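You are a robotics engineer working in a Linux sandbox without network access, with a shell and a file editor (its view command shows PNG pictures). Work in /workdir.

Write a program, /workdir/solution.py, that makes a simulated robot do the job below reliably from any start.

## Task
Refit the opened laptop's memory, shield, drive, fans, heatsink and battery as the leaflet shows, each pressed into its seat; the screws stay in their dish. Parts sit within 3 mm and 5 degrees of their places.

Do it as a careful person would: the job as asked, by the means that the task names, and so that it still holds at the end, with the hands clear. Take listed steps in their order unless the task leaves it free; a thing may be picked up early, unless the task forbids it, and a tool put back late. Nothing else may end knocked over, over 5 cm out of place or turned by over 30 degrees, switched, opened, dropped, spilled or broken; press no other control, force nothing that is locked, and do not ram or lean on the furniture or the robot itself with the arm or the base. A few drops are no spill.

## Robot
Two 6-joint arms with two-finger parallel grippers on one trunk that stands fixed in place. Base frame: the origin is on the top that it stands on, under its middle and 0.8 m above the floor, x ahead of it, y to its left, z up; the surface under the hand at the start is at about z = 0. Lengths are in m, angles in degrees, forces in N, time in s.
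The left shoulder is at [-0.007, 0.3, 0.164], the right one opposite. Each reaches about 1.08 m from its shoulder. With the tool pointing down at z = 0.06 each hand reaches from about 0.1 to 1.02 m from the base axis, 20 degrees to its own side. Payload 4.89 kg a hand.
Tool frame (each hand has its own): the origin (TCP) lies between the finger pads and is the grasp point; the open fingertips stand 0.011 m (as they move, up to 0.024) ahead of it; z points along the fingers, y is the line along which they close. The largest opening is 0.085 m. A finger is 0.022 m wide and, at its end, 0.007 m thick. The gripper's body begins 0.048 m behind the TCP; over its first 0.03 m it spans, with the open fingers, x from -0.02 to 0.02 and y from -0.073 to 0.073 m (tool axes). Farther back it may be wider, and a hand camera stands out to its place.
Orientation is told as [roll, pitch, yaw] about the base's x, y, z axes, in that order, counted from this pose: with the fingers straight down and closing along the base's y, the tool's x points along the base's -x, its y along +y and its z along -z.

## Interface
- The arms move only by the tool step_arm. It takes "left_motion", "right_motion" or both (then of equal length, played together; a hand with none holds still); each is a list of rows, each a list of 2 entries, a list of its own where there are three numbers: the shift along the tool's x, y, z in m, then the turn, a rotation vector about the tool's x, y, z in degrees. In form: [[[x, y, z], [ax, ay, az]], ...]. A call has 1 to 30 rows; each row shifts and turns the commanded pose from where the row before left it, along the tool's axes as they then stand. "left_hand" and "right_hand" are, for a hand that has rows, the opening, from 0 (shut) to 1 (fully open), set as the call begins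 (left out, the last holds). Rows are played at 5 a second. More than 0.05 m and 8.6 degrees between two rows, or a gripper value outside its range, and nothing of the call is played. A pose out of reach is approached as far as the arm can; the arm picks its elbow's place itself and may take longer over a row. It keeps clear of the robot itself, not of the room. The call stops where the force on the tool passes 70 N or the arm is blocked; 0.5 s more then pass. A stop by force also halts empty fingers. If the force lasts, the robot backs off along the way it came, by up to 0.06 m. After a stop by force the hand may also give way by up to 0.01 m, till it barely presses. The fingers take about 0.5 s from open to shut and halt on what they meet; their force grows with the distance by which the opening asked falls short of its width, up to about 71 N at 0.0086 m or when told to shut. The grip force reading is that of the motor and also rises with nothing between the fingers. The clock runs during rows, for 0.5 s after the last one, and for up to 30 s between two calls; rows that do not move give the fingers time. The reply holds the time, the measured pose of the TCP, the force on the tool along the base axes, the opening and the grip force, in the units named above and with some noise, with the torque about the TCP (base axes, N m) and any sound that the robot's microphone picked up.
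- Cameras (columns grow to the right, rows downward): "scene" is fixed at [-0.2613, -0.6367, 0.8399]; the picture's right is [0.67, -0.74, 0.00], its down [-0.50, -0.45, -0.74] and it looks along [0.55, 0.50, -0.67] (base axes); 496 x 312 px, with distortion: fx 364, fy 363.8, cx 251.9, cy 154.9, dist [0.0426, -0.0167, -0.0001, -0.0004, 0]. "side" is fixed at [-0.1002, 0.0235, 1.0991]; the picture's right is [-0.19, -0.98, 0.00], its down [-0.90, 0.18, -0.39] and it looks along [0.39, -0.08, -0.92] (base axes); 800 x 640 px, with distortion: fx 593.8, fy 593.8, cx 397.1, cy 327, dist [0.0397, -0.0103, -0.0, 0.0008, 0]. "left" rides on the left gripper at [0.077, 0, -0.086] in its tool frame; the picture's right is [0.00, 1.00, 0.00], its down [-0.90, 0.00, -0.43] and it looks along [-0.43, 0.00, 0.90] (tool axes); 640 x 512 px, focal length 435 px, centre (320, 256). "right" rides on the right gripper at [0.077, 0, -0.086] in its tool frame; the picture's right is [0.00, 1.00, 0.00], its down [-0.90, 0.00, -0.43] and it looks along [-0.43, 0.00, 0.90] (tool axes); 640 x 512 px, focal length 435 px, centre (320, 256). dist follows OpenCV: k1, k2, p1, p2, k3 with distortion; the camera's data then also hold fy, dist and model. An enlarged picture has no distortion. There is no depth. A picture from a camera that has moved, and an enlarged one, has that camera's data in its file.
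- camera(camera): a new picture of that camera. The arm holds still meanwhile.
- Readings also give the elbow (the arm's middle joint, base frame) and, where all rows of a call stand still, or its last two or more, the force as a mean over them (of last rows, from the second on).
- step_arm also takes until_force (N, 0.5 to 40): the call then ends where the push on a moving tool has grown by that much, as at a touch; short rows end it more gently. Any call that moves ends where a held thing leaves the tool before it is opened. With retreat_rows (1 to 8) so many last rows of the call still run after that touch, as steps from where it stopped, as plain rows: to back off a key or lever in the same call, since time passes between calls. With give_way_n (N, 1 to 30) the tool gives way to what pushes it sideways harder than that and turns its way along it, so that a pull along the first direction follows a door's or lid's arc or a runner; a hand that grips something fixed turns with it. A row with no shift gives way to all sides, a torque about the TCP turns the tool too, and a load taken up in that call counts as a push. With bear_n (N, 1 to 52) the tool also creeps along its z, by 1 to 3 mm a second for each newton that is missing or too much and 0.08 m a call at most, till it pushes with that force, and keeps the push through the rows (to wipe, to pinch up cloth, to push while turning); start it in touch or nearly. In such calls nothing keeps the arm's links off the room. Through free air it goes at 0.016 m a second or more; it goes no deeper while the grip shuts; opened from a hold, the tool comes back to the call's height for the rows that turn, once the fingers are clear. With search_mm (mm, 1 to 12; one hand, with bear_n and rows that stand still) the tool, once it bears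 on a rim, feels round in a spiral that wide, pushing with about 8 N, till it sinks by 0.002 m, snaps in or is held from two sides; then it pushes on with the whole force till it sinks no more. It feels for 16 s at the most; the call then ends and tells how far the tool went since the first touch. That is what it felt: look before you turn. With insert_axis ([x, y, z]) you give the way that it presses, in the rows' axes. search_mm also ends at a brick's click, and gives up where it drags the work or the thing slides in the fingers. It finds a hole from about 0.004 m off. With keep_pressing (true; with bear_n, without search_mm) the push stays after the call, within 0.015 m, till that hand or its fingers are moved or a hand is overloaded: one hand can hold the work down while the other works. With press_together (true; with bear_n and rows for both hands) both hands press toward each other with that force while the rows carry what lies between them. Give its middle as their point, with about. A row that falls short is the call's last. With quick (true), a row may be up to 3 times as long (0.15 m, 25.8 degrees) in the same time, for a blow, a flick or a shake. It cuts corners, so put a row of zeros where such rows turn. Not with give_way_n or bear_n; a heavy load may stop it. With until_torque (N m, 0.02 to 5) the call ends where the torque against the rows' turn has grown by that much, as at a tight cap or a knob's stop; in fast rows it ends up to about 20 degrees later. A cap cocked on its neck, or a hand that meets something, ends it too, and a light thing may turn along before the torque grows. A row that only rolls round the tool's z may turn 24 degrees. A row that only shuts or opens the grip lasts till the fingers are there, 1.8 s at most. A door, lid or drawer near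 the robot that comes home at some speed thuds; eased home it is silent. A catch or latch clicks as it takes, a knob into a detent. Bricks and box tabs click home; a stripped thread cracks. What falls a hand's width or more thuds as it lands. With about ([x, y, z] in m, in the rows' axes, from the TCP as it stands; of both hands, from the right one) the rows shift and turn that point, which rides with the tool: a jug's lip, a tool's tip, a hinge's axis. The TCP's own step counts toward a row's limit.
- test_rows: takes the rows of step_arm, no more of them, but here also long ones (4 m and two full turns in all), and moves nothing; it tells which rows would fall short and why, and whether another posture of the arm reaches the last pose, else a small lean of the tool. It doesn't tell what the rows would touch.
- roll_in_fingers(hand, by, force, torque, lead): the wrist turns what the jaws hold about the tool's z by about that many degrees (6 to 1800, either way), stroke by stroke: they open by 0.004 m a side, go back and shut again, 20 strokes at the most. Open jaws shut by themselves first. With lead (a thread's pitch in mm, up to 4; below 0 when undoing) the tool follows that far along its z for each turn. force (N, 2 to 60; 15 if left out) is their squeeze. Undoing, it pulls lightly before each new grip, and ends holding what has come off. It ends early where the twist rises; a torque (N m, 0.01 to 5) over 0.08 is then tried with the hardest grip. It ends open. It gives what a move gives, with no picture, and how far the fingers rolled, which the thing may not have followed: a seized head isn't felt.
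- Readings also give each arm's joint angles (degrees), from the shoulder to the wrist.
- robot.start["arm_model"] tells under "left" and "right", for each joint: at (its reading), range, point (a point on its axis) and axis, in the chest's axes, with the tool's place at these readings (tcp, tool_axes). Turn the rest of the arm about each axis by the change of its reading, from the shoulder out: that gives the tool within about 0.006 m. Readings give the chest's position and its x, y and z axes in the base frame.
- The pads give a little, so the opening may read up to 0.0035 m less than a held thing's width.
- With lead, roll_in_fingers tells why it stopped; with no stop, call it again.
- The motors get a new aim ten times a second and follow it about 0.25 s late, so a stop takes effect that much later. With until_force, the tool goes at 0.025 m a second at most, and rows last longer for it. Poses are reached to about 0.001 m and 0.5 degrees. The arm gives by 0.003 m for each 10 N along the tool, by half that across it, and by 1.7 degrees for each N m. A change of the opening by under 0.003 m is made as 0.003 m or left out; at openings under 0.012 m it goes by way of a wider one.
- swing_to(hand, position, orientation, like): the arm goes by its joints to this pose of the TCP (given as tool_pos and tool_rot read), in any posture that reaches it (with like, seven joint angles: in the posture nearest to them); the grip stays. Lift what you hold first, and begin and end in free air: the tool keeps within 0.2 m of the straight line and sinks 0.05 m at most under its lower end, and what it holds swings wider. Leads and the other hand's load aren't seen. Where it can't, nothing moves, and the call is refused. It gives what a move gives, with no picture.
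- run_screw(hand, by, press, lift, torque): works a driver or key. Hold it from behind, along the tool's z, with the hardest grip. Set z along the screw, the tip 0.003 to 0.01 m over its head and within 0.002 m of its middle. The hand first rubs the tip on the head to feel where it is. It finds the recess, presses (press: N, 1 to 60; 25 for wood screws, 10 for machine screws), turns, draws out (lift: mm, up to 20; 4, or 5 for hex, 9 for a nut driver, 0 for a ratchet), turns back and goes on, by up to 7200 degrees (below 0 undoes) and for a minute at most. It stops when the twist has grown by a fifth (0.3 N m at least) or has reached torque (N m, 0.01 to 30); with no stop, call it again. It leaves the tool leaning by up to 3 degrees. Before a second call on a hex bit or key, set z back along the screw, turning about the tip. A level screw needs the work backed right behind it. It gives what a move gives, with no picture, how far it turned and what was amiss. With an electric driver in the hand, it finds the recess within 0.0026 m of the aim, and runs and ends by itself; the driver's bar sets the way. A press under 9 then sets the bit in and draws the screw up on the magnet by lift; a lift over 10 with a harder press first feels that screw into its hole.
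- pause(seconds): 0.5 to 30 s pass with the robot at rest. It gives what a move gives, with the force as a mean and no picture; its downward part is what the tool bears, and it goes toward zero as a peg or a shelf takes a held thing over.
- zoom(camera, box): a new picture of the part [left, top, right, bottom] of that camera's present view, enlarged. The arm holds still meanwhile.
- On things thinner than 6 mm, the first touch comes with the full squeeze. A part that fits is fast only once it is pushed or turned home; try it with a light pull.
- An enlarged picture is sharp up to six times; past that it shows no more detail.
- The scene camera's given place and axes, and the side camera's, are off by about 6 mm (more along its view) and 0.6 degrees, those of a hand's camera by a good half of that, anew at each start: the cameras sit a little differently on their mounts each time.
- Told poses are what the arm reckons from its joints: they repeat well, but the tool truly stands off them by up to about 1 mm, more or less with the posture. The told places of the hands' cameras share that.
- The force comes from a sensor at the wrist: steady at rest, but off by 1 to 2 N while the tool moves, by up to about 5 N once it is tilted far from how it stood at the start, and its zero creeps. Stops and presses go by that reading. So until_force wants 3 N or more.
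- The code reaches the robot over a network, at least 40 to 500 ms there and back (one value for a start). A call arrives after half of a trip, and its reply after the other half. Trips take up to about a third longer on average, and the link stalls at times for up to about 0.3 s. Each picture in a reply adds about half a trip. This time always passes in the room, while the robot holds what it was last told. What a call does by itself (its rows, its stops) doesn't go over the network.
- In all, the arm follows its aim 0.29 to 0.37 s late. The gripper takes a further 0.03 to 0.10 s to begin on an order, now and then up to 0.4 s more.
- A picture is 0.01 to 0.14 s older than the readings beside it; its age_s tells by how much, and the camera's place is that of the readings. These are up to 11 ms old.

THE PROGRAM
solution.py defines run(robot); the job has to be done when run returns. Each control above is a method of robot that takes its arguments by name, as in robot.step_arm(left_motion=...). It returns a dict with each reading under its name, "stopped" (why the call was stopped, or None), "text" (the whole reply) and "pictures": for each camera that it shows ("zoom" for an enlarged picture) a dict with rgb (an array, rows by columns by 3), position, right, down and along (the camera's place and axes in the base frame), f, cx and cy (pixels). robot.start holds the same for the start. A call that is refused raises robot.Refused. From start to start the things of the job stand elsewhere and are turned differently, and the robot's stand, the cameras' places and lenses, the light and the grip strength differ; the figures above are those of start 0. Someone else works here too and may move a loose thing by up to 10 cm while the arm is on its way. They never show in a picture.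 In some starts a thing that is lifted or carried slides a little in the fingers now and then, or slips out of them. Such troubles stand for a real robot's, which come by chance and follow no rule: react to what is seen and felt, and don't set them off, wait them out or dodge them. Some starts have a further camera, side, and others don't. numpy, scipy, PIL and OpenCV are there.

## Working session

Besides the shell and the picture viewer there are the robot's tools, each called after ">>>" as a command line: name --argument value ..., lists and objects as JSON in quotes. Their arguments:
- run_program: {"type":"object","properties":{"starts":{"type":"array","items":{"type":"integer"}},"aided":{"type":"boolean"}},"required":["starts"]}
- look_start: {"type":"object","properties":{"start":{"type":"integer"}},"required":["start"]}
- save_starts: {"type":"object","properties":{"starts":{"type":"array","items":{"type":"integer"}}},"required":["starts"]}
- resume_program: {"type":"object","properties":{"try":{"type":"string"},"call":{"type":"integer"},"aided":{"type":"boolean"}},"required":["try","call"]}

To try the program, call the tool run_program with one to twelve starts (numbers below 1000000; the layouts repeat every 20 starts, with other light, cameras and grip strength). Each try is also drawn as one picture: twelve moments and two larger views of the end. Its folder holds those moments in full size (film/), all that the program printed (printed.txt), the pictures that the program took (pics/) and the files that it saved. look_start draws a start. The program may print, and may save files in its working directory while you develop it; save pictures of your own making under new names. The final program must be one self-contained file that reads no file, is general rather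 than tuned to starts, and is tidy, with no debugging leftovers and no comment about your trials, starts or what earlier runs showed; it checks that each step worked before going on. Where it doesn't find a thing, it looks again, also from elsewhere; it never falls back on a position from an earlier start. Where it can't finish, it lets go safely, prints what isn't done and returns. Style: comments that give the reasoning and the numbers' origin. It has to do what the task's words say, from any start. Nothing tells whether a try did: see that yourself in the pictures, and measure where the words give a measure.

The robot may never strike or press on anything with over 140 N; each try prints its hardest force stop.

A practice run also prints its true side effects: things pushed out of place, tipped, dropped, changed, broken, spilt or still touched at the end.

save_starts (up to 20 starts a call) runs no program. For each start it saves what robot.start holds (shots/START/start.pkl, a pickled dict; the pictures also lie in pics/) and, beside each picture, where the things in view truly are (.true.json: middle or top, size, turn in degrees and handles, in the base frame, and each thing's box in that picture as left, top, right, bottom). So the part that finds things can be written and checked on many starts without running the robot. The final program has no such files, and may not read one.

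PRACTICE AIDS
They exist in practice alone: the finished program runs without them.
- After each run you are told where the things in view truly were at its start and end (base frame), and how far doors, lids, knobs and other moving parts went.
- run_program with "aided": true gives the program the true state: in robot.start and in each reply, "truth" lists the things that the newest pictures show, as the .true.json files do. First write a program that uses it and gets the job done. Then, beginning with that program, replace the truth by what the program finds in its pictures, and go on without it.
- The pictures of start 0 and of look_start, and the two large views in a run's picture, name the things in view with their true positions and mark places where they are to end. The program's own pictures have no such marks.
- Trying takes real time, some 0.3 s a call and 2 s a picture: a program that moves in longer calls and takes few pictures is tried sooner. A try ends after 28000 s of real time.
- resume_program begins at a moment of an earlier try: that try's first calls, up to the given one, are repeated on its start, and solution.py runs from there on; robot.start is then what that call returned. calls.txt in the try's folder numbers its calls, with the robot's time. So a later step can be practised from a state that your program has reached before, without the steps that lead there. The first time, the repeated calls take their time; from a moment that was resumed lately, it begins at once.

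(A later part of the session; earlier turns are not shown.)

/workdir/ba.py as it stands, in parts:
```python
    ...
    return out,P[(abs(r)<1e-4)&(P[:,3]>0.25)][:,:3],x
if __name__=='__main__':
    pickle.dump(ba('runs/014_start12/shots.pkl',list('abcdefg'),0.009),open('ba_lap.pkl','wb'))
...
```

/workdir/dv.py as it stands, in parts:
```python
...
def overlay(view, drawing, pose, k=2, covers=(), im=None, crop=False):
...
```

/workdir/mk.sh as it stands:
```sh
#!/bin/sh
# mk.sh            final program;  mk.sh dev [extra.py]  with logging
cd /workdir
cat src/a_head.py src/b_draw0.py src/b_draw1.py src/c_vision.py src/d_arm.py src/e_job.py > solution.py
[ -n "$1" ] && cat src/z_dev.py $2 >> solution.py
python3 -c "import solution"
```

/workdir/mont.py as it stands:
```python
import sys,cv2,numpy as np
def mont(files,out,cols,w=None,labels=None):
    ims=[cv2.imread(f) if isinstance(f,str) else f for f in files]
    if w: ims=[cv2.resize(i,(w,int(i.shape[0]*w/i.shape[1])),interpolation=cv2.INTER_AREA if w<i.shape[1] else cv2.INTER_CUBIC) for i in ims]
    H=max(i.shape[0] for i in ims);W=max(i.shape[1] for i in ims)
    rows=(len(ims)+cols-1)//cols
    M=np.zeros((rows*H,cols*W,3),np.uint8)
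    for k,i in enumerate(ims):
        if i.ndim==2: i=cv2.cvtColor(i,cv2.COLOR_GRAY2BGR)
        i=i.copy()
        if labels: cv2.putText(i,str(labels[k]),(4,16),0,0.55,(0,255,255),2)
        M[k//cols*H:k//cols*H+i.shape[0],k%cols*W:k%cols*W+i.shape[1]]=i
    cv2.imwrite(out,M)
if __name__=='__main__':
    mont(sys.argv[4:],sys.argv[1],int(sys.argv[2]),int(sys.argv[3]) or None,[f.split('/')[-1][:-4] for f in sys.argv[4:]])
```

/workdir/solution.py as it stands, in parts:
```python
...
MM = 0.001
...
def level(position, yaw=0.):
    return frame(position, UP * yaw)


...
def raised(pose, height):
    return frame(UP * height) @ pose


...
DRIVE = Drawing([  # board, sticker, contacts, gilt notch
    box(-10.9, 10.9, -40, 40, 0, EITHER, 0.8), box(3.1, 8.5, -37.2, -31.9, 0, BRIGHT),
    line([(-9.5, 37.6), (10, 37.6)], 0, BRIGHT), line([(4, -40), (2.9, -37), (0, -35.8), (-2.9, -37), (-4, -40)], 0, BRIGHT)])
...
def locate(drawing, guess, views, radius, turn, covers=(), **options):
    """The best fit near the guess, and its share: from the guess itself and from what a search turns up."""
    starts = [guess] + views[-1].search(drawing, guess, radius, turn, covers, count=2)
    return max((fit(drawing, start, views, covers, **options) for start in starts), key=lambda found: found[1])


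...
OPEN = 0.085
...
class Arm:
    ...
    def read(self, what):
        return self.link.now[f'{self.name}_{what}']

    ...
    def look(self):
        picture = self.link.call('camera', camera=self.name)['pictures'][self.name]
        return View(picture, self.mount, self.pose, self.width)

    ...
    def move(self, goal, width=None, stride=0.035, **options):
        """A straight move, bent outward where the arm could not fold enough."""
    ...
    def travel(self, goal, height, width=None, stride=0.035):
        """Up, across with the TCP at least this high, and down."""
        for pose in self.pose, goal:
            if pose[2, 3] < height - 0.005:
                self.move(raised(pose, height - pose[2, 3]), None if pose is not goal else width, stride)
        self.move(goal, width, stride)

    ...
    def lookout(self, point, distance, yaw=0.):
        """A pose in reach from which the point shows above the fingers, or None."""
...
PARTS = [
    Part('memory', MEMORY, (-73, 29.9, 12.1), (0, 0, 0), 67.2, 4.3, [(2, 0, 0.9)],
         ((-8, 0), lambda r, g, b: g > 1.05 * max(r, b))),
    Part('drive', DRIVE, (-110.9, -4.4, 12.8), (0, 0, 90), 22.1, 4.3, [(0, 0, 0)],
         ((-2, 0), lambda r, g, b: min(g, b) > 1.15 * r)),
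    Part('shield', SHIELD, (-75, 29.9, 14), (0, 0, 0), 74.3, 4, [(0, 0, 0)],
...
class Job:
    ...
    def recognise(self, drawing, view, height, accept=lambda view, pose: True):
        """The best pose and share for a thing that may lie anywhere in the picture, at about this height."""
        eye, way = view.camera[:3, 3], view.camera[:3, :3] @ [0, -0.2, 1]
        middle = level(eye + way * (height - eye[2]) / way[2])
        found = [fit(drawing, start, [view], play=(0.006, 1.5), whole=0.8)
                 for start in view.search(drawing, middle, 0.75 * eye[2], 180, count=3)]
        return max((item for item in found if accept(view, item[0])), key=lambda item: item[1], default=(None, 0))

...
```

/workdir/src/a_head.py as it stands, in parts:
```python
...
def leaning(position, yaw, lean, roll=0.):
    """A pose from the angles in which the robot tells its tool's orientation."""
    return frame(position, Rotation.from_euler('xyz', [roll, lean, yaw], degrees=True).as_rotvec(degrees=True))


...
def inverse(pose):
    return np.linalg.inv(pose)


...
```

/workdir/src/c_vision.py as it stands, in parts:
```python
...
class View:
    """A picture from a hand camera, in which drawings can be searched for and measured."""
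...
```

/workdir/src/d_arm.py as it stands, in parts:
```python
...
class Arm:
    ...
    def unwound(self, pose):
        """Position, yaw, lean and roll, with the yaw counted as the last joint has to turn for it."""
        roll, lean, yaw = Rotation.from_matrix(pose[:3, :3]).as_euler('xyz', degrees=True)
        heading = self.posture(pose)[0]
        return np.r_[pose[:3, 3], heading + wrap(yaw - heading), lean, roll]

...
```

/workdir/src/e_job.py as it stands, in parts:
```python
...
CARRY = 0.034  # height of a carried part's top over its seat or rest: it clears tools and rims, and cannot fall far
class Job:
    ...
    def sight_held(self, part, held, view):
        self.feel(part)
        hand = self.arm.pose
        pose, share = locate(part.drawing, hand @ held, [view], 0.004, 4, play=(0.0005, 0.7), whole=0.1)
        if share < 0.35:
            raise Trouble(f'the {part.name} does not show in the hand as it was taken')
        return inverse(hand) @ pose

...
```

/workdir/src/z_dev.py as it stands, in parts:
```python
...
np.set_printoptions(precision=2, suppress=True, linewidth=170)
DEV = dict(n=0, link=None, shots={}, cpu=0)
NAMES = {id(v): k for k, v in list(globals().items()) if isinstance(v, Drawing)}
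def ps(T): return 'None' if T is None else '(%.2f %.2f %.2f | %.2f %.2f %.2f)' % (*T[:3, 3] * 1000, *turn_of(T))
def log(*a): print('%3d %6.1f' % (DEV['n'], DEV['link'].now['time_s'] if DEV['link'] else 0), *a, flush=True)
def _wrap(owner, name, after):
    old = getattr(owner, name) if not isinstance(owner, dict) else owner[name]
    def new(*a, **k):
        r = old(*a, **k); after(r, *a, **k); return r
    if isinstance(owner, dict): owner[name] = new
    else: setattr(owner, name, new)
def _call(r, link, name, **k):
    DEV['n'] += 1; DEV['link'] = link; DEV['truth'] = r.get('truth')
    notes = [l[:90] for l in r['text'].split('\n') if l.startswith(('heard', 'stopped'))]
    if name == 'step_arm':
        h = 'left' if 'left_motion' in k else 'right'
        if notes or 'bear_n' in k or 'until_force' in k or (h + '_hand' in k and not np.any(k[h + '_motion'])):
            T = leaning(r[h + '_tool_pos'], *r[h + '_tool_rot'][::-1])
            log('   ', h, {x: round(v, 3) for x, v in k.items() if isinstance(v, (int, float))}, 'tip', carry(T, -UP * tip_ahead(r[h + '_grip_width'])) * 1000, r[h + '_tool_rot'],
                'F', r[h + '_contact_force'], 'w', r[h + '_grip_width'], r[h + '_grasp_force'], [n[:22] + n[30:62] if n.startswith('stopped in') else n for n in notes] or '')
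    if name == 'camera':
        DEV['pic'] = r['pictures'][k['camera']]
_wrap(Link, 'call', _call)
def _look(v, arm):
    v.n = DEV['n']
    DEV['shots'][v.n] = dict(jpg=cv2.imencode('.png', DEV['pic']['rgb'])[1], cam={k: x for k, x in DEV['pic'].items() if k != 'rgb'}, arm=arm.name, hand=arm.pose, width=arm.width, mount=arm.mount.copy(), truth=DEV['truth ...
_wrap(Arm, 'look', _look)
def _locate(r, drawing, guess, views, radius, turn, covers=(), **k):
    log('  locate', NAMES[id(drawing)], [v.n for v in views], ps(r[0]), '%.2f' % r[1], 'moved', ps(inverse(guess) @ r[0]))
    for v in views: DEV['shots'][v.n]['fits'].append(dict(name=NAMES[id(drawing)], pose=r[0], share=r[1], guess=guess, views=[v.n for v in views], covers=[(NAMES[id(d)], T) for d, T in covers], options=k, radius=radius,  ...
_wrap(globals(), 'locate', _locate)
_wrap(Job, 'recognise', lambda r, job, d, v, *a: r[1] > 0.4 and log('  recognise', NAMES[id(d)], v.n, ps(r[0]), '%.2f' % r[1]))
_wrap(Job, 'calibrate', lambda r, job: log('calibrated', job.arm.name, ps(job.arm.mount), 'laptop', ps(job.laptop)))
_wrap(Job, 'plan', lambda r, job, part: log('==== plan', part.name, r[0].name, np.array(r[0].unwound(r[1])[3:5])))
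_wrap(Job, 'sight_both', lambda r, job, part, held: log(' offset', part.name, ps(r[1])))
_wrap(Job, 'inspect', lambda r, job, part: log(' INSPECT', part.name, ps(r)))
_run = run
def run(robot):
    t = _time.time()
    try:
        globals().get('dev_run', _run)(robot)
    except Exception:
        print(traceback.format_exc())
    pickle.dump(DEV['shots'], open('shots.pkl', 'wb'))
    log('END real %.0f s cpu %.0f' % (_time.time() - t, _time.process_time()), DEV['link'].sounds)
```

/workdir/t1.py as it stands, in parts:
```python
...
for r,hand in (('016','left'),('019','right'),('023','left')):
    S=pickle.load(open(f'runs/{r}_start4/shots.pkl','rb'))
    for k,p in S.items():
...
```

>>> run_program --starts '[4]' --aided true

```text
start 4: the program ran to its end; ended at 278 s after 85 calls; force stops 0; side effects: none; picture: runs/024_start4/film.png
truly, at the start (base frame, m): memory module middle [0.235, 0.12, 0.016], turned -90.0 degrees; memory shield middle [0.17, 0.12, 0.013], turned -90.0 degrees; teal ssd middle [0.203, 0.025, 0.016], turned 0.0 degrees; brown cooling fan middle [0.191, 0.317, 0.018], turned -90.0 degrees; black cooling fan middle [0.195, 0.227, 0.018], turned -90.0 degrees; heatsink middle [0.342, 0.181, 0.016], turned -90.0 degrees; laptop battery middle [0.474, -0.43, 0.005], turned -90.0 degrees; keyboard ribbon cable middle [0.338, -0.314, 0.009], turned to -0.0 degrees (shut 0.0, open 50.0); sensor ribbon cable middle [0.327, -0.35, 0.01], turned to -0.0 degrees (shut 0.0, open 50.0); backlight ribbon cable middle [0.326, -0.339, 0.01], turned to -0.0 degrees (shut 0.0, open 50.0); usb board ribbon cable middle [0.331, -0.38, 0.009], turned to -0.0 degrees (shut 0.0, open 50.0); red antenna lead middle [0.362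, -0.503, 0.045], turned to 150.0 degrees (shut 0.0, open 150.0); touchpad ribbon cable middle [0.338, -0.276, 0.009], turned to -0.0 degrees (shut 0.0, open 50.0); keyboard connector latch middle [0.314, -0.314, 0.012], turned to -0.0 degrees (shut 0.0, open 90.0); laptop lid middle [0.299, -0.3, 0.003], turned to -0.0 degrees (shut 0.0, open 135.0); opened laptop middle [0.298, -0.3, 0.012], turned -90.0 degrees
truly, at the end (base frame, m): memory module middle [0.226, -0.27, 0.012], turned -90.0 degrees; memory shield middle [0.17, 0.12, 0.013], turned -90.0 degrees; teal ssd middle [0.179, -0.184, 0.017], turned -35.0 degrees; brown cooling fan middle [0.191, 0.317, 0.018], turned -90.0 degrees; black cooling fan middle [0.195, 0.227, 0.018], turned -90.0 degrees; heatsink middle [0.342, 0.181, 0.016], turned -90.0 degrees; laptop battery middle [0.474, -0.43, 0.005], turned -90.0 degrees; white antenna lead middle [0.27, -0.104, 0.005], turned to 0.0 degrees (shut 0.0, open 150.0); audio board ribbon cable middle [0.324, -0.217, 0.01], turned to -0.0 degrees (shut 0.0, open 50.0); blue precision screwdriver middle [0.152, -0.287, 0.011], turned 1.0 degrees; opened laptop middle [0.298, -0.301, 0.012], turned -90.0 degrees; laptop lid middle [0.299, -0.3, 0.003], turned to -0.0 degrees (shut 0.0, open 135.0); touchpad ribbon cable middle [0.337, -0.277, 0.009], turned to -0.0 degrees (shut 0.0, open 50.0); keyboard connector latch middle [0.314, -0.314, 0.012], turned to -0.0 degrees (shut 0.0, open 90.0); keyboard ribbon cable middle [0.337, -0.314, 0.009], turned to -0.0 degrees (shut 0.0, open 50.0); red screwdriver middle [0.33, -0.062, 0.007], turned 98.0 degrees
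truly, parts that move: keyboard ribbon cable turns from 0 (shut) to 50 (open) degrees: -0 at the start, -0 to -0 on the way, -0 at the end; sensor ribbon cable turns from 0 (shut) to 50 (open) degrees: -0 at the start, -0 to -0 on the way, -0 at the end; backlight ribbon cable turns from 0 (shut) to 50 (open) degrees: -0 at the start, -0 to -0 on the way, -0 at the end; usb board ribbon cable turns from 0 (shut) to 50 (open) degrees: -0 at the start, -0 to -0 on the way, -0 at the end; red antenna lead turns from 0 (shut) to 150 (open) degrees: 150 at the start, 150 to 150 on the way, 150 at the end; touchpad ribbon cable turns from 0 (shut) to 50 (open) degrees: -0 at the start, -0 to -0 on the way, -0 at the end; keyboard connector latch turns from 0 (shut) to 90 (open) degrees: -0 at the start, -0 to -0 on the way, -0 at the end; laptop lid turns from 0 (shut) to 135 (open) degrees: -0 at the start, -0 to -0 on the way, -0 at the end
]
 71  255.4   locate MEMORY [69, 71] (225.97 -268.94 12.30 | -0.19 0.05 -0.07) 0.80 moved (0.37 0.25 -1.16 | -0.05 -0.05 -0.04)
 71  255.4   locate LAPTOP [69, 71] (298.85 -298.73 0.06 | 0.07 -0.03 0.07) 0.95 moved (0.10 -0.03 0.07 | 0.04 0.02 -0.00)
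 71  255.4  INSPECT memory (0.16 -0.00 0.14 | -0.26 0.08 -0.14)
 71  255.4 ==== plan drive left [-90.   0.]
 74  259.8   locate DRIVE [74] (203.09 25.50 17.59 | 0.54 0.29 89.94) 0.90 moved (-0.56 -1.95 0.39 | 0.39 0.00 0.18)
 76  261.7   locate DRIVE [74, 76] (202.91 25.50 17.43 | 0.71 0.54 89.92) 0.87 moved (-0.00 0.18 -0.16 | 0.26 0.05 -0.02)
 77  263.9     left {'until_force': 3.5} tip [203.    24.8   22.31] [0.0, 0.0, 0.0] F [0.2, -0.2, -0.4] w 0.034 0.2 
 79  267.6     left {'until_force': 3.5} tip [202.9   26.1   14.81] [0.0, 0.0, 0.0] F [0.2, -0.7, -0.5] w 0.034 0.1 
 80  269.1     left {'left_hand': 0.254} tip [202.9   26.1   13.93] [0.0, 0.0, 0.0] F [0.3, -0.7, -0.3] w 0.0221 3.7 
 81  270.6     left {'left_hand': 0.178} tip [202.9   26.1   13.93] [0.0, 0.0, 0.0] F [0.1, -1.0, 0.4] w 0.0221 45.5 
 84  273.9   locate DRIVE [84] (202.58 25.91 50.98 | 0.64 0.50 89.83) 0.83 moved (1.31 0.34 0.14 | -0.06 0.02 -0.09)
 85  277.7     left {} tip [ 192.58 -174.44   43.52] [0.1, -0.2, -54.9] F [0.0, 0.1, 0.3] w 0.0147 0.0 ['stopped in row 15 (lef the held thing left the tool; t']
Traceback (most recent call last):
  File "solution.py", line 855, in run
    globals().get('dev_run', _run)(robot)
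    ~~~~~~~~~~~~~~~~~~~~~~~~~~~~~~^^^^^^^
  File "solution.py", line 810, in run
    job.refit(part)
    ~~~~~~~~~^^^^^^
  File "solution.py", line 795, in refit
    self.place(part, self.pick(part, hold))
    ~~~~~~~~~~^^^^^^^^^^^^^^^^^^^^^^^^^^^^^
  File "solution.py", line 748, in place
    arm.travel(over_seat(CARRY), max(arm.pose[2, 3], over_seat(CARRY)[2, 3]), stride=0.02)
    ~~~~~~~~~~^^^^^^^^^^^^^^^^^^^^^^^^^^^^^^^^^^^^^^^^^^^^^^^^^^^^^^^^^^^^^^^^^^^^^^^^^^^^
  File "solution.py", line 490, in travel
    self.move(goal, width, stride)
    ~~~~~~~~~^^^^^^^^^^^^^^^^^^^^^
  File "solution.py", line 483, in move
    self.follow(poses, width, **options)
    ~~~~~~~~~~~^^^^^^^^^^^^^^^^^^^^^^^^^
  File "solution.py", line 472, in follow
    raise Trouble(f'the {self.name} hand did not arrive ({stopped or "out of reach"})')
<run_path>.Trouble: the left hand did not arrive (stopped in row 15 (left hand): the held thing left the tool; the commanded pose is now the measured one)

 85  277.7 END real 401 s cpu 134 ['snap']
```

```bash
cd /workdir; head -90 runs/024_start4/printed.txt | cut -c1-220; cat runs/024_start4/calls.txt | cut -c1-150 | head -100
```

```text
  8   17.6   recognise LAPTOP 8 (298.69 -304.99 3.15 | -0.32 0.05 -0.06) 0.73
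  8   17.6   recognise MEMORY 8 (234.83 113.71 18.18 | 0.14 -0.01 -0.01) 0.91
  8   17.6   recognise DRIVE 8 (202.65 19.23 18.89 | 0.23 -0.32 89.92) 0.92
  8   17.6   recognise SHIELD 8 (169.83 114.19 16.25 | 0.04 0.48 0.04) 0.89
  8   17.6   recognise BLACK_FAN 8 (202.33 215.46 18.42 | 0.54 -0.12 -0.27) 0.43
  8   17.6   recognise HEATSINK 8 (342.69 175.90 16.12 | -0.93 -0.36 -0.11) 0.72
  8   17.6   recognise BATTERY 8 (278.55 -0.07 13.72 | 0.30 0.27 -90.39) 0.44
 10   36.0   recognise LAPTOP 10 (298.91 -304.23 2.58 | -0.47 -0.12 -0.02) 0.89
 10   36.0   recognise SHIELD 10 (224.49 -274.50 17.66 | 0.07 0.11 -0.30) 0.86
 10   36.0   recognise BATTERY 10 (488.46 -436.01 5.97 | -0.48 2.56 -0.14) 0.56
 12   57.2   recognise LAPTOP 12 (299.86 -304.26 1.12 | -0.49 -0.15 -0.05) 0.75
 12   57.2   recognise SHIELD 12 (430.79 -452.01 12.88 | -1.20 0.12 -179.84) 0.58
 12   57.2   recognise BATTERY 12 (488.35 -435.23 6.34 | -0.27 2.87 -0.01) 0.73
 21   94.4   recognise MEMORY 21 (233.56 121.20 16.56 | -0.10 0.06 -0.14) 0.95
 21   94.4   recognise DRIVE 21 (201.14 26.07 17.20 | 0.24 -0.02 89.76) 0.96
 21   94.4   recognise SHIELD 21 (168.80 121.90 17.46 | -0.28 0.55 -0.22) 0.99
 21   94.4   recognise BROWN_FAN 21 (201.86 322.01 20.09 | 0.03 0.23 0.63) 0.88
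 21   94.4   recognise BLACK_FAN 21 (201.35 221.75 18.39 | -0.04 -0.01 -0.36) 0.70
 21   94.4   recognise HEATSINK 21 (340.57 181.49 21.71 | -0.52 -0.01 -0.08) 0.93
 21   94.4   recognise BATTERY 21 (360.18 166.21 13.36 | -0.51 -0.44 -0.42) 0.42
 23  115.9   recognise DRIVE 23 (195.19 362.91 18.07 | -0.26 -0.10 -89.19) 0.50
 23  115.9   recognise SHIELD 23 (370.54 185.66 11.39 | 0.07 0.36 -0.10) 0.67
 23  115.9   recognise BROWN_FAN 23 (201.30 321.43 20.99 | -0.32 -0.19 0.16) 0.81
 23  115.9   recognise BLACK_FAN 23 (200.71 218.58 16.38 | -0.06 -0.61 -1.48) 0.62
 23  115.9   recognise HEATSINK 23 (340.25 181.34 20.19 | -0.52 -0.49 -0.03) 0.46
 23  115.9   recognise BATTERY 23 (360.59 218.79 10.99 | 0.25 0.10 179.88) 0.49
 25  136.9   recognise SHIELD 25 (236.90 806.81 34.36 | 0.31 0.11 -0.13) 0.79
 25  136.9   recognise BATTERY 25 (381.64 789.24 12.19 | -0.91 0.97 179.61) 0.53
 27  158.2   recognise SHIELD 27 (236.87 945.17 31.49 | 0.32 0.08 -0.20) 0.79
 27  158.2   recognise BLACK_FAN 27 (135.30 789.33 15.80 | 0.36 0.54 91.50) 0.45
 27  158.2   recognise BATTERY 27 (382.22 923.55 11.33 | -1.23 0.74 179.67) 0.57
 27  158.2 ==== plan memory left [-0.  0.]
 30  186.7   locate LAPTOP [30] (299.38 -296.33 2.16 | -0.26 -0.19 -0.06) 0.94 moved (0.47 7.90 -0.36 | 0.21 -0.07 -0.04)
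 32  190.5   locate LAPTOP [32] (297.89 -297.95 2.29 | 0.15 -0.34 -0.06) 0.94 moved (-1.02 6.28 -0.24 | 0.62 -0.21 -0.04)
 34  194.0   locate LAPTOP [34] (298.53 -299.78 2.12 | 0.42 -0.07 -0.04) 0.94 moved (-0.39 4.45 -0.42 | 0.89 0.05 -0.02)
 34  194.0 calibrated left (0.12 2.78 2.80 | 0.34 -0.11 -0.04) laptop (299.61 -298.26 0.01 | 0.00 0.00 -0.04)
 36  198.0   locate MEMORY [36] (235.19 120.67 16.76 | -0.07 -0.14 -0.11) 0.96 moved (1.64 -0.53 0.20 | 0.03 -0.20 0.03)
 38  199.9   locate MEMORY [36, 38] (235.32 120.66 16.12 | 0.04 -0.39 -0.11) 0.95 moved (0.12 -0.01 -0.64 | 0.11 -0.25 0.00)
 40  203.3     left {'until_force': 3.5} tip [235.08 120.48  24.06] [-0.1, 0.1, 0.1] F [0.3, -0.2, 0.5] w 0.0792 0.1 
 41  205.8     left {'until_force': 3.5} tip [235.18 120.38  16.06] [-0.1, 0.1, 0.1] F [-0.1, -0.2, 0.5] w 0.0792 0.1 
 42  207.4     left {'left_hand': 0.785} tip [235.17 120.37  11.93] [-0.1, 0.1, 0.1] F [-0.2, 0.0, 0.1] w 0.0672 0.0 
 43  208.9     left {'left_hand': 0.708} tip [235.07 120.37  12.23] [-0.1, 0.1, 0.0] F [-0.3, -0.1, 0.2] w 0.0672 48.9 
 46  212.2   locate MEMORY [46] (234.65 121.20 50.18 | 0.53 -0.27 -0.81) 0.92 moved (-0.59 -0.05 0.06 | 0.09 0.21 -0.20)
 48  217.5   locate MEMORY [48] (228.08 -268.28 47.94 | -0.16 0.17 0.32) 0.92 moved (0.15 0.31 0.16 | 0.11 -0.06 0.03)
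 48  217.5   locate LAPTOP [48] (299.15 -298.27 0.09 | -0.00 -0.03 -0.03) 0.93 moved (-0.47 -0.01 0.09 | -0.00 -0.03 0.00)
 48  217.5  offset memory (1.94 0.05 35.79 | -0.16 0.20 0.36)
 51  221.0   locate MEMORY [51] (226.04 -268.67 24.09 | 0.06 0.15 -0.08) 0.90 moved (0.36 -0.02 0.15 | 0.12 -0.02 0.10)
 51  221.0   locate LAPTOP [51] (299.36 -298.19 0.27 | -0.01 -0.04 -0.03) 0.91 moved (0.22 0.08 0.18 | -0.01 -0.01 0.00)
 51  221.0  offset memory (-0.32 -0.43 11.77 | 0.07 0.19 -0.05)
 52  225.4     left {'until_force': 3.5} tip [ 226.15 -270.12   11.13] [-0.4, 0.5, 0.1] F [0.4, 0.0, 1.1] w 0.0672 48.9 ['stopped in row 13 (lef the force on the tool changed b']
 53  225.4   locate MEMORY [53] (225.55 -269.42 15.45 | 0.14 -0.08 -0.05) 0.85 moved (-0.79 0.15 0.06 | 0.08 -0.23 0.03)
 53  225.4   locate LAPTOP [53] (298.71 -298.84 0.16 | -0.01 -0.03 0.07) 0.90 moved (-0.65 -0.65 -0.11 | -0.00 0.00 0.10)
 53  225.4  offset memory (-0.12 -0.40 3.24 | 0.15 -0.05 -0.12)
 54  227.9     left {'left_hand': 0.838} tip [ 226.16 -270.11   12.37] [-0.4, 0.5, 0.1] F [0.4, -0.1, 0.7] w 0.0716 0.1 
 59  234.6   locate MEMORY [57, 59] (225.60 -269.19 13.46 | -0.15 0.09 -0.03) 0.90 moved (0.05 0.23 -1.89 | -0.28 0.18 0.02)
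 59  234.6   locate LAPTOP [57, 59] (298.76 -298.70 -0.00 | 0.03 -0.05 0.07) 0.95 moved (0.04 0.13 -0.16 | 0.04 -0.02 0.01)
 59  234.6  INSPECT memory (-0.10 -0.29 1.41 | -0.18 0.14 -0.10)
 63  242.5     left {'until_force': 3.5} tip [ 227.94 -269.58   14.53] [-0.2, -0.1, -0.2] F [0.4, -0.8, 0.9] w 0.0 40.8 ['stopped in row 9 (leftthe force on the tool changed by']
 64  244.8     left {'bear_n': 25} tip [ 228.34 -269.98   13.73] [-0.2, -0.1, -0.3] F [-3.0, 7.4, 24.9] w 0.0 41.4 
 65  247.2     left {'bear_n': 50} tip [ 227.98 -269.38   12.53] [-0.2, -0.2, -0.1] F [-6.1, 15.4, 49.0] w 0.0 40.7 ['heard: snap']
 71  255.4   locate MEMORY [69, 71] (225.97 -268.94 12.30 | -0.19 0.05 -0.07) 0.80 moved (0.37 0.25 -1.16 | -0.05 -0.05 -0.04)
 71  255.4   locate LAPTOP [69, 71] (298.85 -298.73 0.06 | 0.07 -0.03 0.07) 0.95 moved (0.10 -0.03 0.07 | 0.04 0.02 -0.00)
 71  255.4  INSPECT memory (0.16 -0.00 0.14 | -0.26 0.08 -0.14)
 71  255.4 ==== plan drive left [-90.   0.]
 74  259.8   locate DRIVE [74] (203.09 25.50 17.59 | 0.54 0.29 89.94) 0.90 moved (-0.56 -1.95 0.39 | 0.39 0.00 0.18)
 76  261.7   locate DRIVE [74, 76] (202.91 25.50 17.43 | 0.71 0.54 89.92) 0.87 moved (-0.00 0.18 -0.16 | 0.26 0.05 -0.02)
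 77  263.9     left {'until_force': 3.5} tip [203.    24.8   22.31] [0.0, 0.0, 0.0] F [0.2, -0.2, -0.4] w 0.034 0.2 
 79  267.6     left {'until_force': 3.5} tip [202.9   26.1   14.81] [0.0, 0.0, 0.0] F [0.2, -0.7, -0.5] w 0.034 0.1 
 80  269.1     left {'left_hand': 0.254} tip [202.9   26.1   13.93] [0.0, 0.0, 0.0] F [0.3, -0.7, -0.3] w 0.0221 3.7 
 81  270.6     left {'left_hand': 0.178} tip [202.9   26.1   13.93] [0.0, 0.0, 0.0] F [0.1, -1.0, 0.4] w 0.0221 45.5 
 84  273.9   locate DRIVE [84] (202.58 25.91 50.98 | 0.64 0.50 89.83) 0.83 moved (1.31 0.34 0.14 | -0.06 0.02 -0.09)
 85  277.7     left {} tip [ 192.58 -174.44   43.52] [0.1, -0.2, -54.9] F [0.0, 0.1, 0.3] w 0.0147 0.0 ['stopped in row 15 (lef the held thing left the tool; t']
Traceback (most recent call last):
  File "solution.py", line 855, in run
    globals().get('dev_run', _run)(robot)
    ~~~~~~~~~~~~~~~~~~~~~~~~~~~~~~^^^^^^^
  File "solution.py", line 810, in run
    job.refit(part)
    ~~~~~~~~~^^^^^^
  File "solution.py", line 795, in refit
    self.place(part, self.pick(part, hold))
    ~~~~~~~~~~^^^^^^^^^^^^^^^^^^^^^^^^^^^^^
  File "solution.py", line 748, in place
    arm.travel(over_seat(CARRY), max(arm.pose[2, 3], over_seat(CARRY)[2, 3]), stride=0.02)
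    ~~~~~~~~~~^^^^^^^^^^^^^^^^^^^^^^^^^^^^^^^^^^^^^^^^^^^^^^^^^^^^^^^^^^^^^^^^^^^^^^^^^^^^
  File "solution.py", line 490, in travel
    self.move(goal, width, stride)
    ~~~~~~~~~^^^^^^^^^^^^^^^^^^^^^
  File "solution.py", line 483, in move
    self.follow(poses, width, **options)
1 1.7 s step_arm
2 3.1 s step_arm
3 5.6 s step_arm
4 6.8 s step_arm
5 12.7 s step_arm
6 14.7 s step_arm
7 17.6 s step_arm
8 17.8 s camera
9 36.0 s step_arm
10 36.1 s camera
11 57.2 s step_arm
12 57.4 s camera
13 77.4 s step_arm
14 78.6 s step_arm
15 82.3 s step_arm
16 84.3 s step_arm
17 86.2 s step_arm
18 87.3 s step_arm
19 92.1 s step_arm
20 94.4 s step_arm
21 94.6 s camera
22 115.9 s step_arm
23 116.0 s camera
24 136.9 s step_arm
25 137.0 s camera
26 158.2 s step_arm
27 158.4 s camera
28 184.6 s step_arm
29 186.7 s step_arm
30 186.8 s camera
31 190.5 s step_arm
32 190.6 s camera
33 194.0 s step_arm
34 194.2 s camera
35 198.0 s step_arm
36 198.2 s camera
37 199.9 s step_arm
38 200.1 s camera
39 201.5 s step_arm
40 203.3 s step_arm
41 205.8 s step_arm
42 207.4 s step_arm
43 208.9 s step_arm
44 210.7 s step_arm
45 212.2 s step_arm
46 212.3 s camera
47 217.5 s step_arm
48 217.7 s camera
49 219.9 s step_arm
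50 221.0 s step_arm
51 221.2 s camera
52 225.4 s step_arm
53 225.5 s camera
54 227.9 s step_arm
55 229.7 s step_arm
56 231.6 s step_arm
57 231.8 s camera
58 234.6 s step_arm
59 234.8 s camera
60 237.3 s step_arm
61 238.5 s step_arm
62 240.0 s step_arm
63 242.5 s step_arm
64 244.8 s step_arm
65 247.2 s step_arm
66 249.3 s step_arm
67 250.5 s step_arm
68 252.4 s step_arm
69 252.6 s camera
70 255.4 s step_arm
71 255.5 s camera
72 257.3 s step_arm
73 259.8 s step_arm
74 260.0 s camera
75 261.7 s step_arm
76 261.8 s camera
77 263.9 s step_arm
78 265.0 s step_arm
79 267.6 s step_arm
80 269.1 s step_arm
81 270.6 s step_arm
82 272.4 s step_arm
83 273.9 s step_arm
84 274.1 s camera
85 277.7 s step_arm
```

View /workdir/runs/024_start4/film.png

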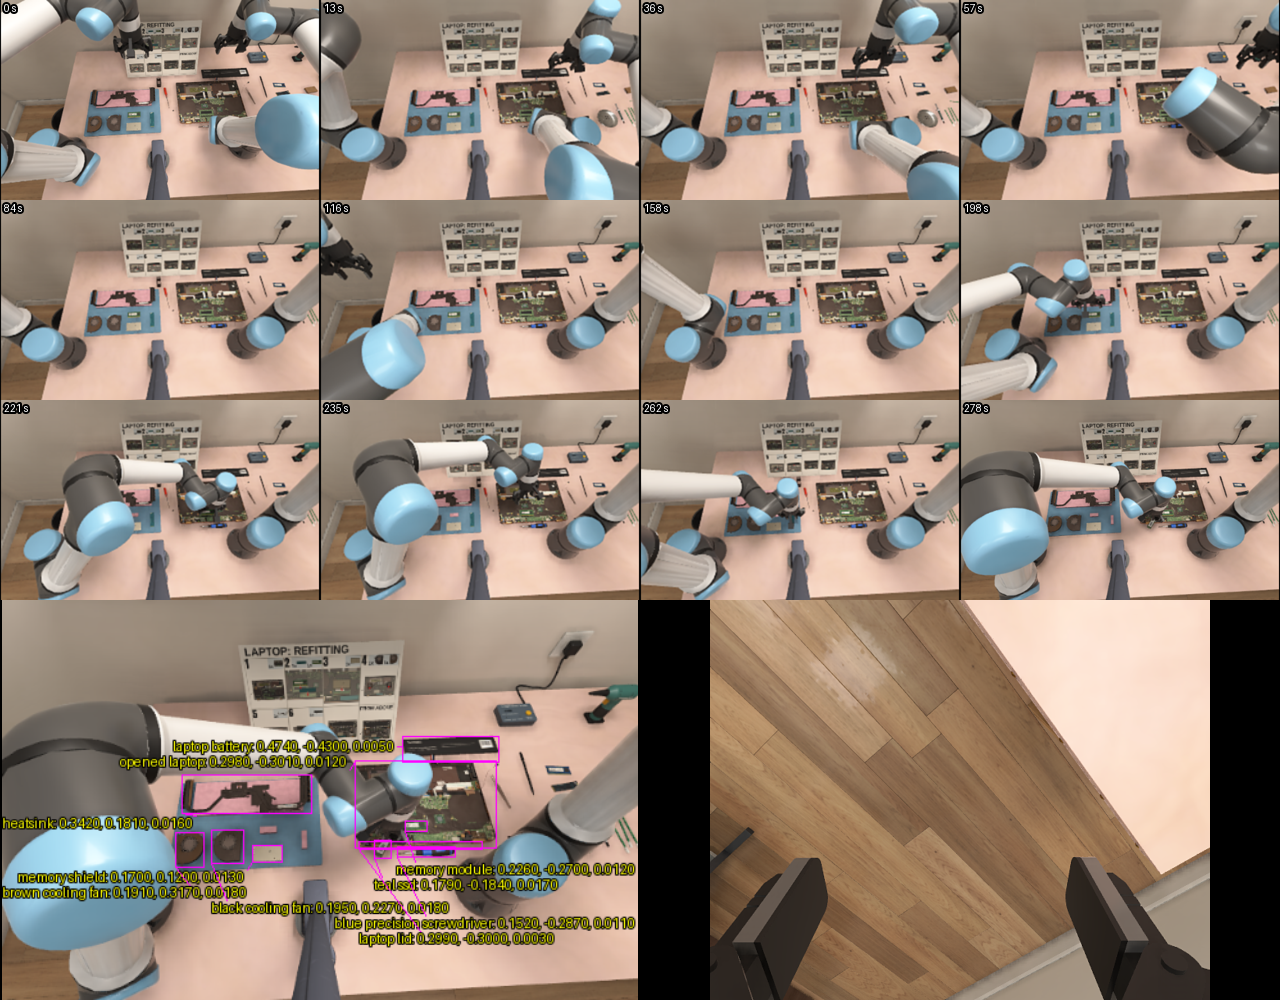

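```bash
cd /workdir; cat > sv.py <<'EOF'
# show views of a run with their fits:  sv.py run n1 n2 ... [-c crop] [-k scale]
import sys,pickle,glob,cv2,numpy as np
import dv
from dv import *
def load(run):
    d=glob.glob('/workdir/runs/%03d_*'%int(run))[0]; return pickle.load(open(d+'/shots.pkl','rb'))
def view_of(s,mount=None):
    p=dict(s['cam']); p['rgb']=cv2.imdecode(s['jpg'],1)
    return View(p,s['mount'] if mount is None else mount,s['hand'],s['width'])
if __name__=='__main__':
    a=sys.argv[1:]; raw='-r' in a; crop='-c' in a; k=2
    if '-k' in a: k=float(a[a.index('-k')+1]); del a[a.index('-k'):a.index('-k')+2]
    a=[x for x in a if x[0]!='-']; S=load(a[0]); ims=[]
    for n in map(int,a[1:]):
        s=S[n]; v=view_of(s); im=cv2.resize(np.uint8(255*(cv2.imdecode(s['jpg'],1)/255)**0.75),None,fx=k,fy=k,interpolation=cv2.INTER_CUBIC)[...,::-1].copy()
        if not raw:
            for f in s['fits']:
                im=overlay(v,getattr(dv,f['name']),f['pose'],k,[(getattr(dv,d),T) for d,T in f['covers']],im)
        ims.append(im)
    mont(ims,'v/a.png',min(len(ims),2 if len(ims)<5 else 3),None,a[1:])
EOF
python3 sv.py 24 76 84 -r -k 1.2
```

```text
(no output)
```

View /workdir/v/a.png

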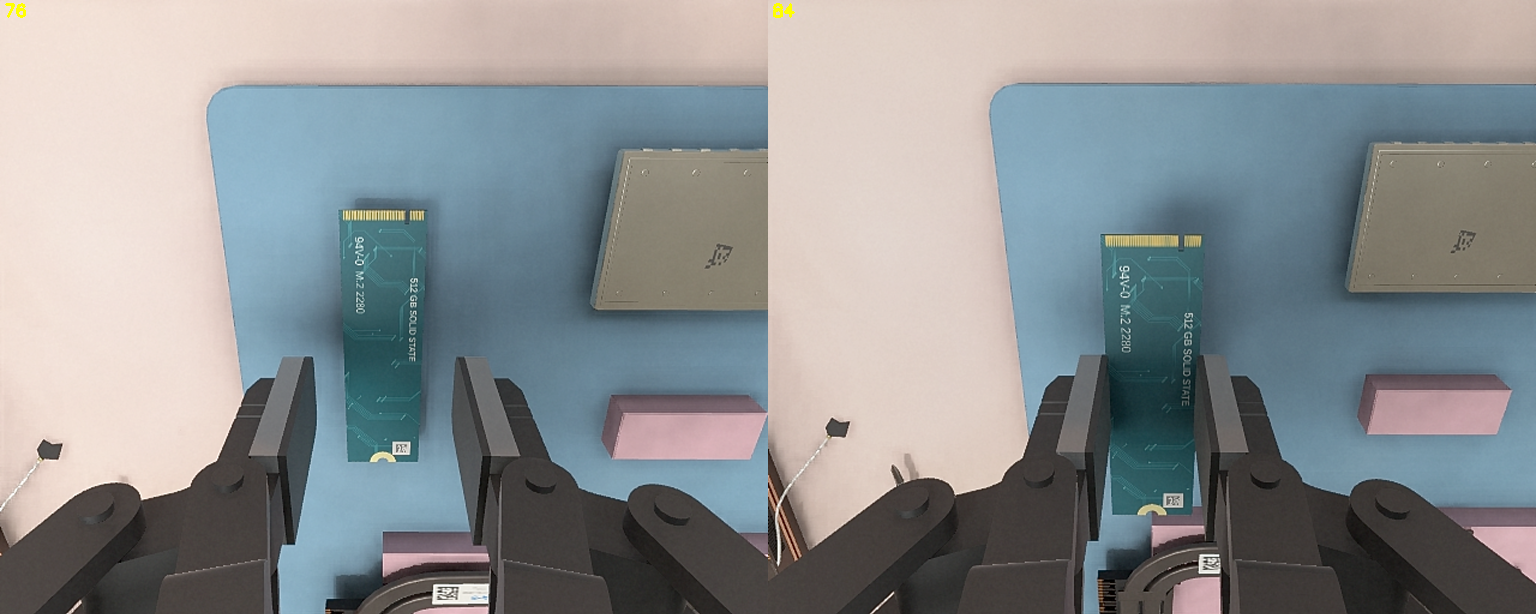

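```bash
cd /workdir; python3 - <<'EOF'
s=open('src/z_dev.py').read()
s=s.replace("    DEV['n'] += 1; DEV['link'] = link; DEV['truth'] = r.get('truth')\n","""    if DEV.get('job'): DEV['states'][DEV['n']] = snapshot(DEV['job'])
    DEV['n'] += 1; DEV['link'] = link; DEV['truth'] = r.get('truth') or DEV.get('truth')
""")
s=s.replace("shots={}, cpu=0)","shots={}, states={}, cpu=0)")
s=s.replace("_wrap(Link, 'call', _call)\n","""_wrap(Link, 'call', _call)
_wrap(Job, '__init__', lambda r, job, robot: DEV.update(job=job, link=job.link))
BY = {p.name: p for p in PARTS}
def snapshot(job):
    return pickle.dumps(dict(laptop=job.laptop, places={p.name: T for p, T in job.places.items()}, seated={p.name: T for p, T in job.seated.items()},
        arm=job.arm.name, arms={a.name: (a.mount, a.calibrated) for a in job.arms}))
def restore(robot, state, n):
    robot.start.setdefault('arm_model', {h: dict(point=[[0.06, y, -0.1639]]) for h, y in (('left', 0.42), ('right', -0.42))})
    job, s = Job(robot), pickle.loads(state); DEV['n'] = n
    job.laptop = s['laptop']; job.places = {BY[k]: T for k, T in s['places'].items()}; job.seated = {BY[k]: T for k, T in s['seated'].items()}
    for a in job.arms:
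        a.mount[:], a.calibrated = s['arms'][a.name]
        if a.name == s['arm']: job.arm = a
    return job
def truth(*names):
    for t in DEV['truth'] or []:
        if any(n in t['name'] for n in names): log('   TRUE', t['name'], t['centre'], t.get('yaw'), t.get('tilt'), t.get('foot_top_z'))
""")
s=s.replace("    pickle.dump(DEV['shots'], open('shots.pkl', 'wb'))\n","    DEV['states'][DEV['n']] = snapshot(DEV['job'])\n    pickle.dump(DEV['shots'], open('shots.pkl', 'wb')); pickle.dump(DEV['states'], open('states.pkl', 'wb'))\n")
open('src/z_dev.py','w').write(s)
EOF
cat > res.py <<'EOF'
# res.py RUN CALL < body : builds solution.py that goes on from that call with the job's state
import sys,pickle,glob,os,textwrap
run,call=int(sys.argv[1]),int(sys.argv[2]); d=glob.glob('/workdir/runs/%03d_*'%run)[0]
st=pickle.load(open(d+'/states.pkl','rb'))[call]
open('/workdir/extra.py','w').write('\ndef dev_run(robot):\n    job = restore(robot, %r, %d); arm = job.arm\n'%(st,call)+textwrap.indent(sys.stdin.read(),'    '))
os.system('/workdir/mk.sh dev extra.py'); print(os.path.relpath(d,'/workdir'),call)
EOF
python3 - <<'EOF'
import pickle,numpy as np,sys
sys.path.insert(0,'/workdir')
from dv import *
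st=pickle.load(open('/workdir/shots/4/start.pkl','rb')); print(st['arm_model']['left']['point'][0], st['chest position'], list(st))
S=pickle.load(open('/workdir/runs/024_start4/shots.pkl','rb'))
P=lambda x,y,z,a: level(np.array([x,y,z])*MM,a)
s=dict(laptop=P(298.85,-298.73,0.06,0.07),places={'drive':P(202.9,25.5,17.4,90),'shield':P(169.8,121,16,0),'brown fan':P(201.9,322,20,0.6),'black fan':P(201.4,221.8,20,-0.4),'heatsink':P(340.6,181.5,21.7,0),'battery':P(488,-430,7,0)},seated={'memory':P(-72.84,29.9,12.2,-0.1)},arm='left',arms={'left':(S[84]['mount'],True),'right':(np.eye(4),False)})
pickle.dump({n:pickle.dumps(s) for n in (71,84,85)},open('/workdir/runs/024_start4/states.pkl','wb'))
EOF
python3 res.py 24 85 <<'EOF'
print(list(robot.start))
part=BY['drive']
arm.move(raised(arm.pose,0.08),OPEN)
spot=np.array([0.19,-0.175,0.015])
for yaw in (-30,30):
    arm.travel(arm.lookout(spot,0.22,yaw),0.12,OPEN)
    v=arm.look(); truth('ssd')
    p,s=job.recognise(DRIVE,v,0.015,part.has_colour)
    if p is not None: locate(DRIVE,p,[v],0.005,5,play=(0.006,6))
EOF
```

```text
[0.06, 0.42, 0.0] [0.0001, 0.0001, 0.1641] ['stopped', 'text', 'time_s', 'left_tool_pos', 'left_tool_rot', 'left_contact_force', 'left_torque', 'left_grip_width', 'left_grasp_force', 'left_joint angles', 'left_elbow', 'right_tool_pos', 'right_tool_rot', 'right_contact_force', 'right_torque', 'right_grip_width', 'right_grasp_force', 'right_joint angles', 'right_elbow', 'chest position', 'chest axes', 'head pan, tilt', 'pictures', 'arm_model']
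runs/024_start4 85
```

>>> resume_program --try "runs/024_start4" --call 85 --aided true

```text
start 4: the program ran to its end; ended at 285 s after 5 calls; force stops 0; side effects: none; picture: runs/025_start4/film.png
truly, at the start (base frame, m): memory module middle [0.235, 0.12, 0.016], turned -90.0 degrees; memory shield middle [0.17, 0.12, 0.013], turned -90.0 degrees; teal ssd middle [0.203, 0.025, 0.016], turned 0.0 degrees; brown cooling fan middle [0.191, 0.317, 0.018], turned -90.0 degrees; black cooling fan middle [0.195, 0.227, 0.018], turned -90.0 degrees; heatsink middle [0.342, 0.181, 0.016], turned -90.0 degrees; laptop battery middle [0.474, -0.43, 0.005], turned -90.0 degrees; keyboard ribbon cable middle [0.338, -0.314, 0.009], turned to -0.0 degrees (shut 0.0, open 50.0); sensor ribbon cable middle [0.327, -0.35, 0.01], turned to -0.0 degrees (shut 0.0, open 50.0); backlight ribbon cable middle [0.326, -0.339, 0.01], turned to -0.0 degrees (shut 0.0, open 50.0); usb board ribbon cable middle [0.331, -0.38, 0.009], turned to -0.0 degrees (shut 0.0, open 50.0); red antenna lead middle [0.362, -0.503, 0.045], turned to 150.0 degrees (shut 0.0, open 150.0); touchpad ribbon cable middle [0.338, -0.276, 0.009], turned to -0.0 degrees (shut 0.0, open 50.0); keyboard connector latch middle [0.314, -0.314, 0.012], turned to -0.0 degrees (shut 0.0, open 90.0); laptop lid middle [0.299, -0.3, 0.003], turned to -0.0 degrees (shut 0.0, open 135.0); opened laptop middle [0.298, -0.3, 0.012], turned -90.0 degrees
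truly, at the end (base frame, m): memory module middle [0.226, -0.27, 0.012], turned -90.0 degrees; memory shield middle [0.17, 0.12, 0.013], turned -90.0 degrees; teal ssd middle [0.179, -0.184, 0.017], turned -35.0 degrees; brown cooling fan middle [0.191, 0.317, 0.018], turned -90.0 degrees; black cooling fan middle [0.195, 0.227, 0.018], turned -90.0 degrees; heatsink middle [0.342, 0.181, 0.016], turned -90.0 degrees; laptop battery middle [0.474, -0.43, 0.005], turned -90.0 degrees; laptop power button middle [0.202, -0.12, 0.012], slid to -0.0 (shut 0.0, open 0.001); white antenna lead middle [0.27, -0.104, 0.005], turned to 0.0 degrees (shut 0.0, open 150.0); audio board connector latch middle [0.313, -0.219, 0.012], turned to -0.0 degrees (shut 0.0, open 90.0); audio board ribbon cable middle [0.324, -0.217, 0.01], turned to -0.0 degrees (shut 0.0, open 50.0); touchpad connector latch middle [0.314, -0.277, 0.012], turned to -0.0 degrees (shut 0.0, open 90.0); opened laptop middle [0.298, -0.301, 0.012], turned -90.0 degrees; red screwdriver middle [0.33, -0.062, 0.007], turned 98.0 degrees; touchpad ribbon cable middle [0.337, -0.277, 0.009], turned to -0.0 degrees (shut 0.0, open 50.0); laptop lid middle [0.299, -0.3, 0.003], turned to -0.0 degrees (shut 0.0, open 135.0)
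truly, parts that move: keyboard ribbon cable turns from 0 (shut) to 50 (open) degrees: -0 at the start, -0 to -0 on the way, -0 at the end; sensor ribbon cable turns from 0 (shut) to 50 (open) degrees: -0 at the start, -0 to -0 on the way, -0 at the end; backlight ribbon cable turns from 0 (shut) to 50 (open) degrees: -0 at the start, -0 to -0 on the way, -0 at the end; usb board ribbon cable turns from 0 (shut) to 50 (open) degrees: -0 at the start, -0 to -0 on the way, -0 at the end; red antenna lead turns from 0 (shut) to 150 (open) degrees: 150 at the start, 150 to 150 on the way, 150 at the end; touchpad ribbon cable turns from 0 (shut) to 50 (open) degrees: -0 at the start, -0 to -0 on the way, -0 at the end; keyboard connector latch turns from 0 (shut) to 90 (open) degrees: -0 at the start, -0 to -0 on the way, -0 at the end; laptop lid turns from 0 (shut) to 135 (open) degrees: -0 at the start, -0 to -0 on the way, -0 at the end
['stopped', 'text', 'time_s', 'left_tool_pos', 'left_tool_rot', 'left_contact_force', 'left_torque', 'left_grip_width', 'left_grasp_force', 'left_joint angles', 'left_elbow', 'right_tool_pos', 'right_tool_rot', 'right_contact_force', 'right_torque', 'right_grip_width', 'right_grasp_force', 'right_joint angles', 'right_elbow', "left joints allow a turn about the tool's z of", 'chest position', 'chest axes', 'head pan, tilt', 'stopped in row 15 (left hand)', 'truth', 'pictures', 'arm_model']
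 88  281.0    TRUE teal ssd [0.179, -0.184, 0.017] -35.0 175 [0.013, 0.022]
 90  285.0    TRUE teal ssd [0.179, -0.184, 0.017] -35.0 175 [0.013, 0.022]
 90  285.0 END real 11 s cpu 3 []
```

```bash
cd /workdir; python3 res.py 24 84 <<'EOF'
part=BY['drive']
held=inverse(arm.pose)@level((0.20258,0.02591,0.05098),89.83)
goal=raised(job.laptop@part.seat@inverse(held),CARRY)
a,b=arm.unwound(arm.pose),arm.unwound(goal)
for k in range(1,9):
    x=a+(b-a)*k/8
    arm.move(leaning(x[:3],*x[3:]),stride=0.02)
    log(arm.width,arm.read('grasp_force'))
    held=job.sight_held(part,held,arm.look()); log('held',ps(held)); truth('ssd')
EOF
```

```text
runs/024_start4 84
```

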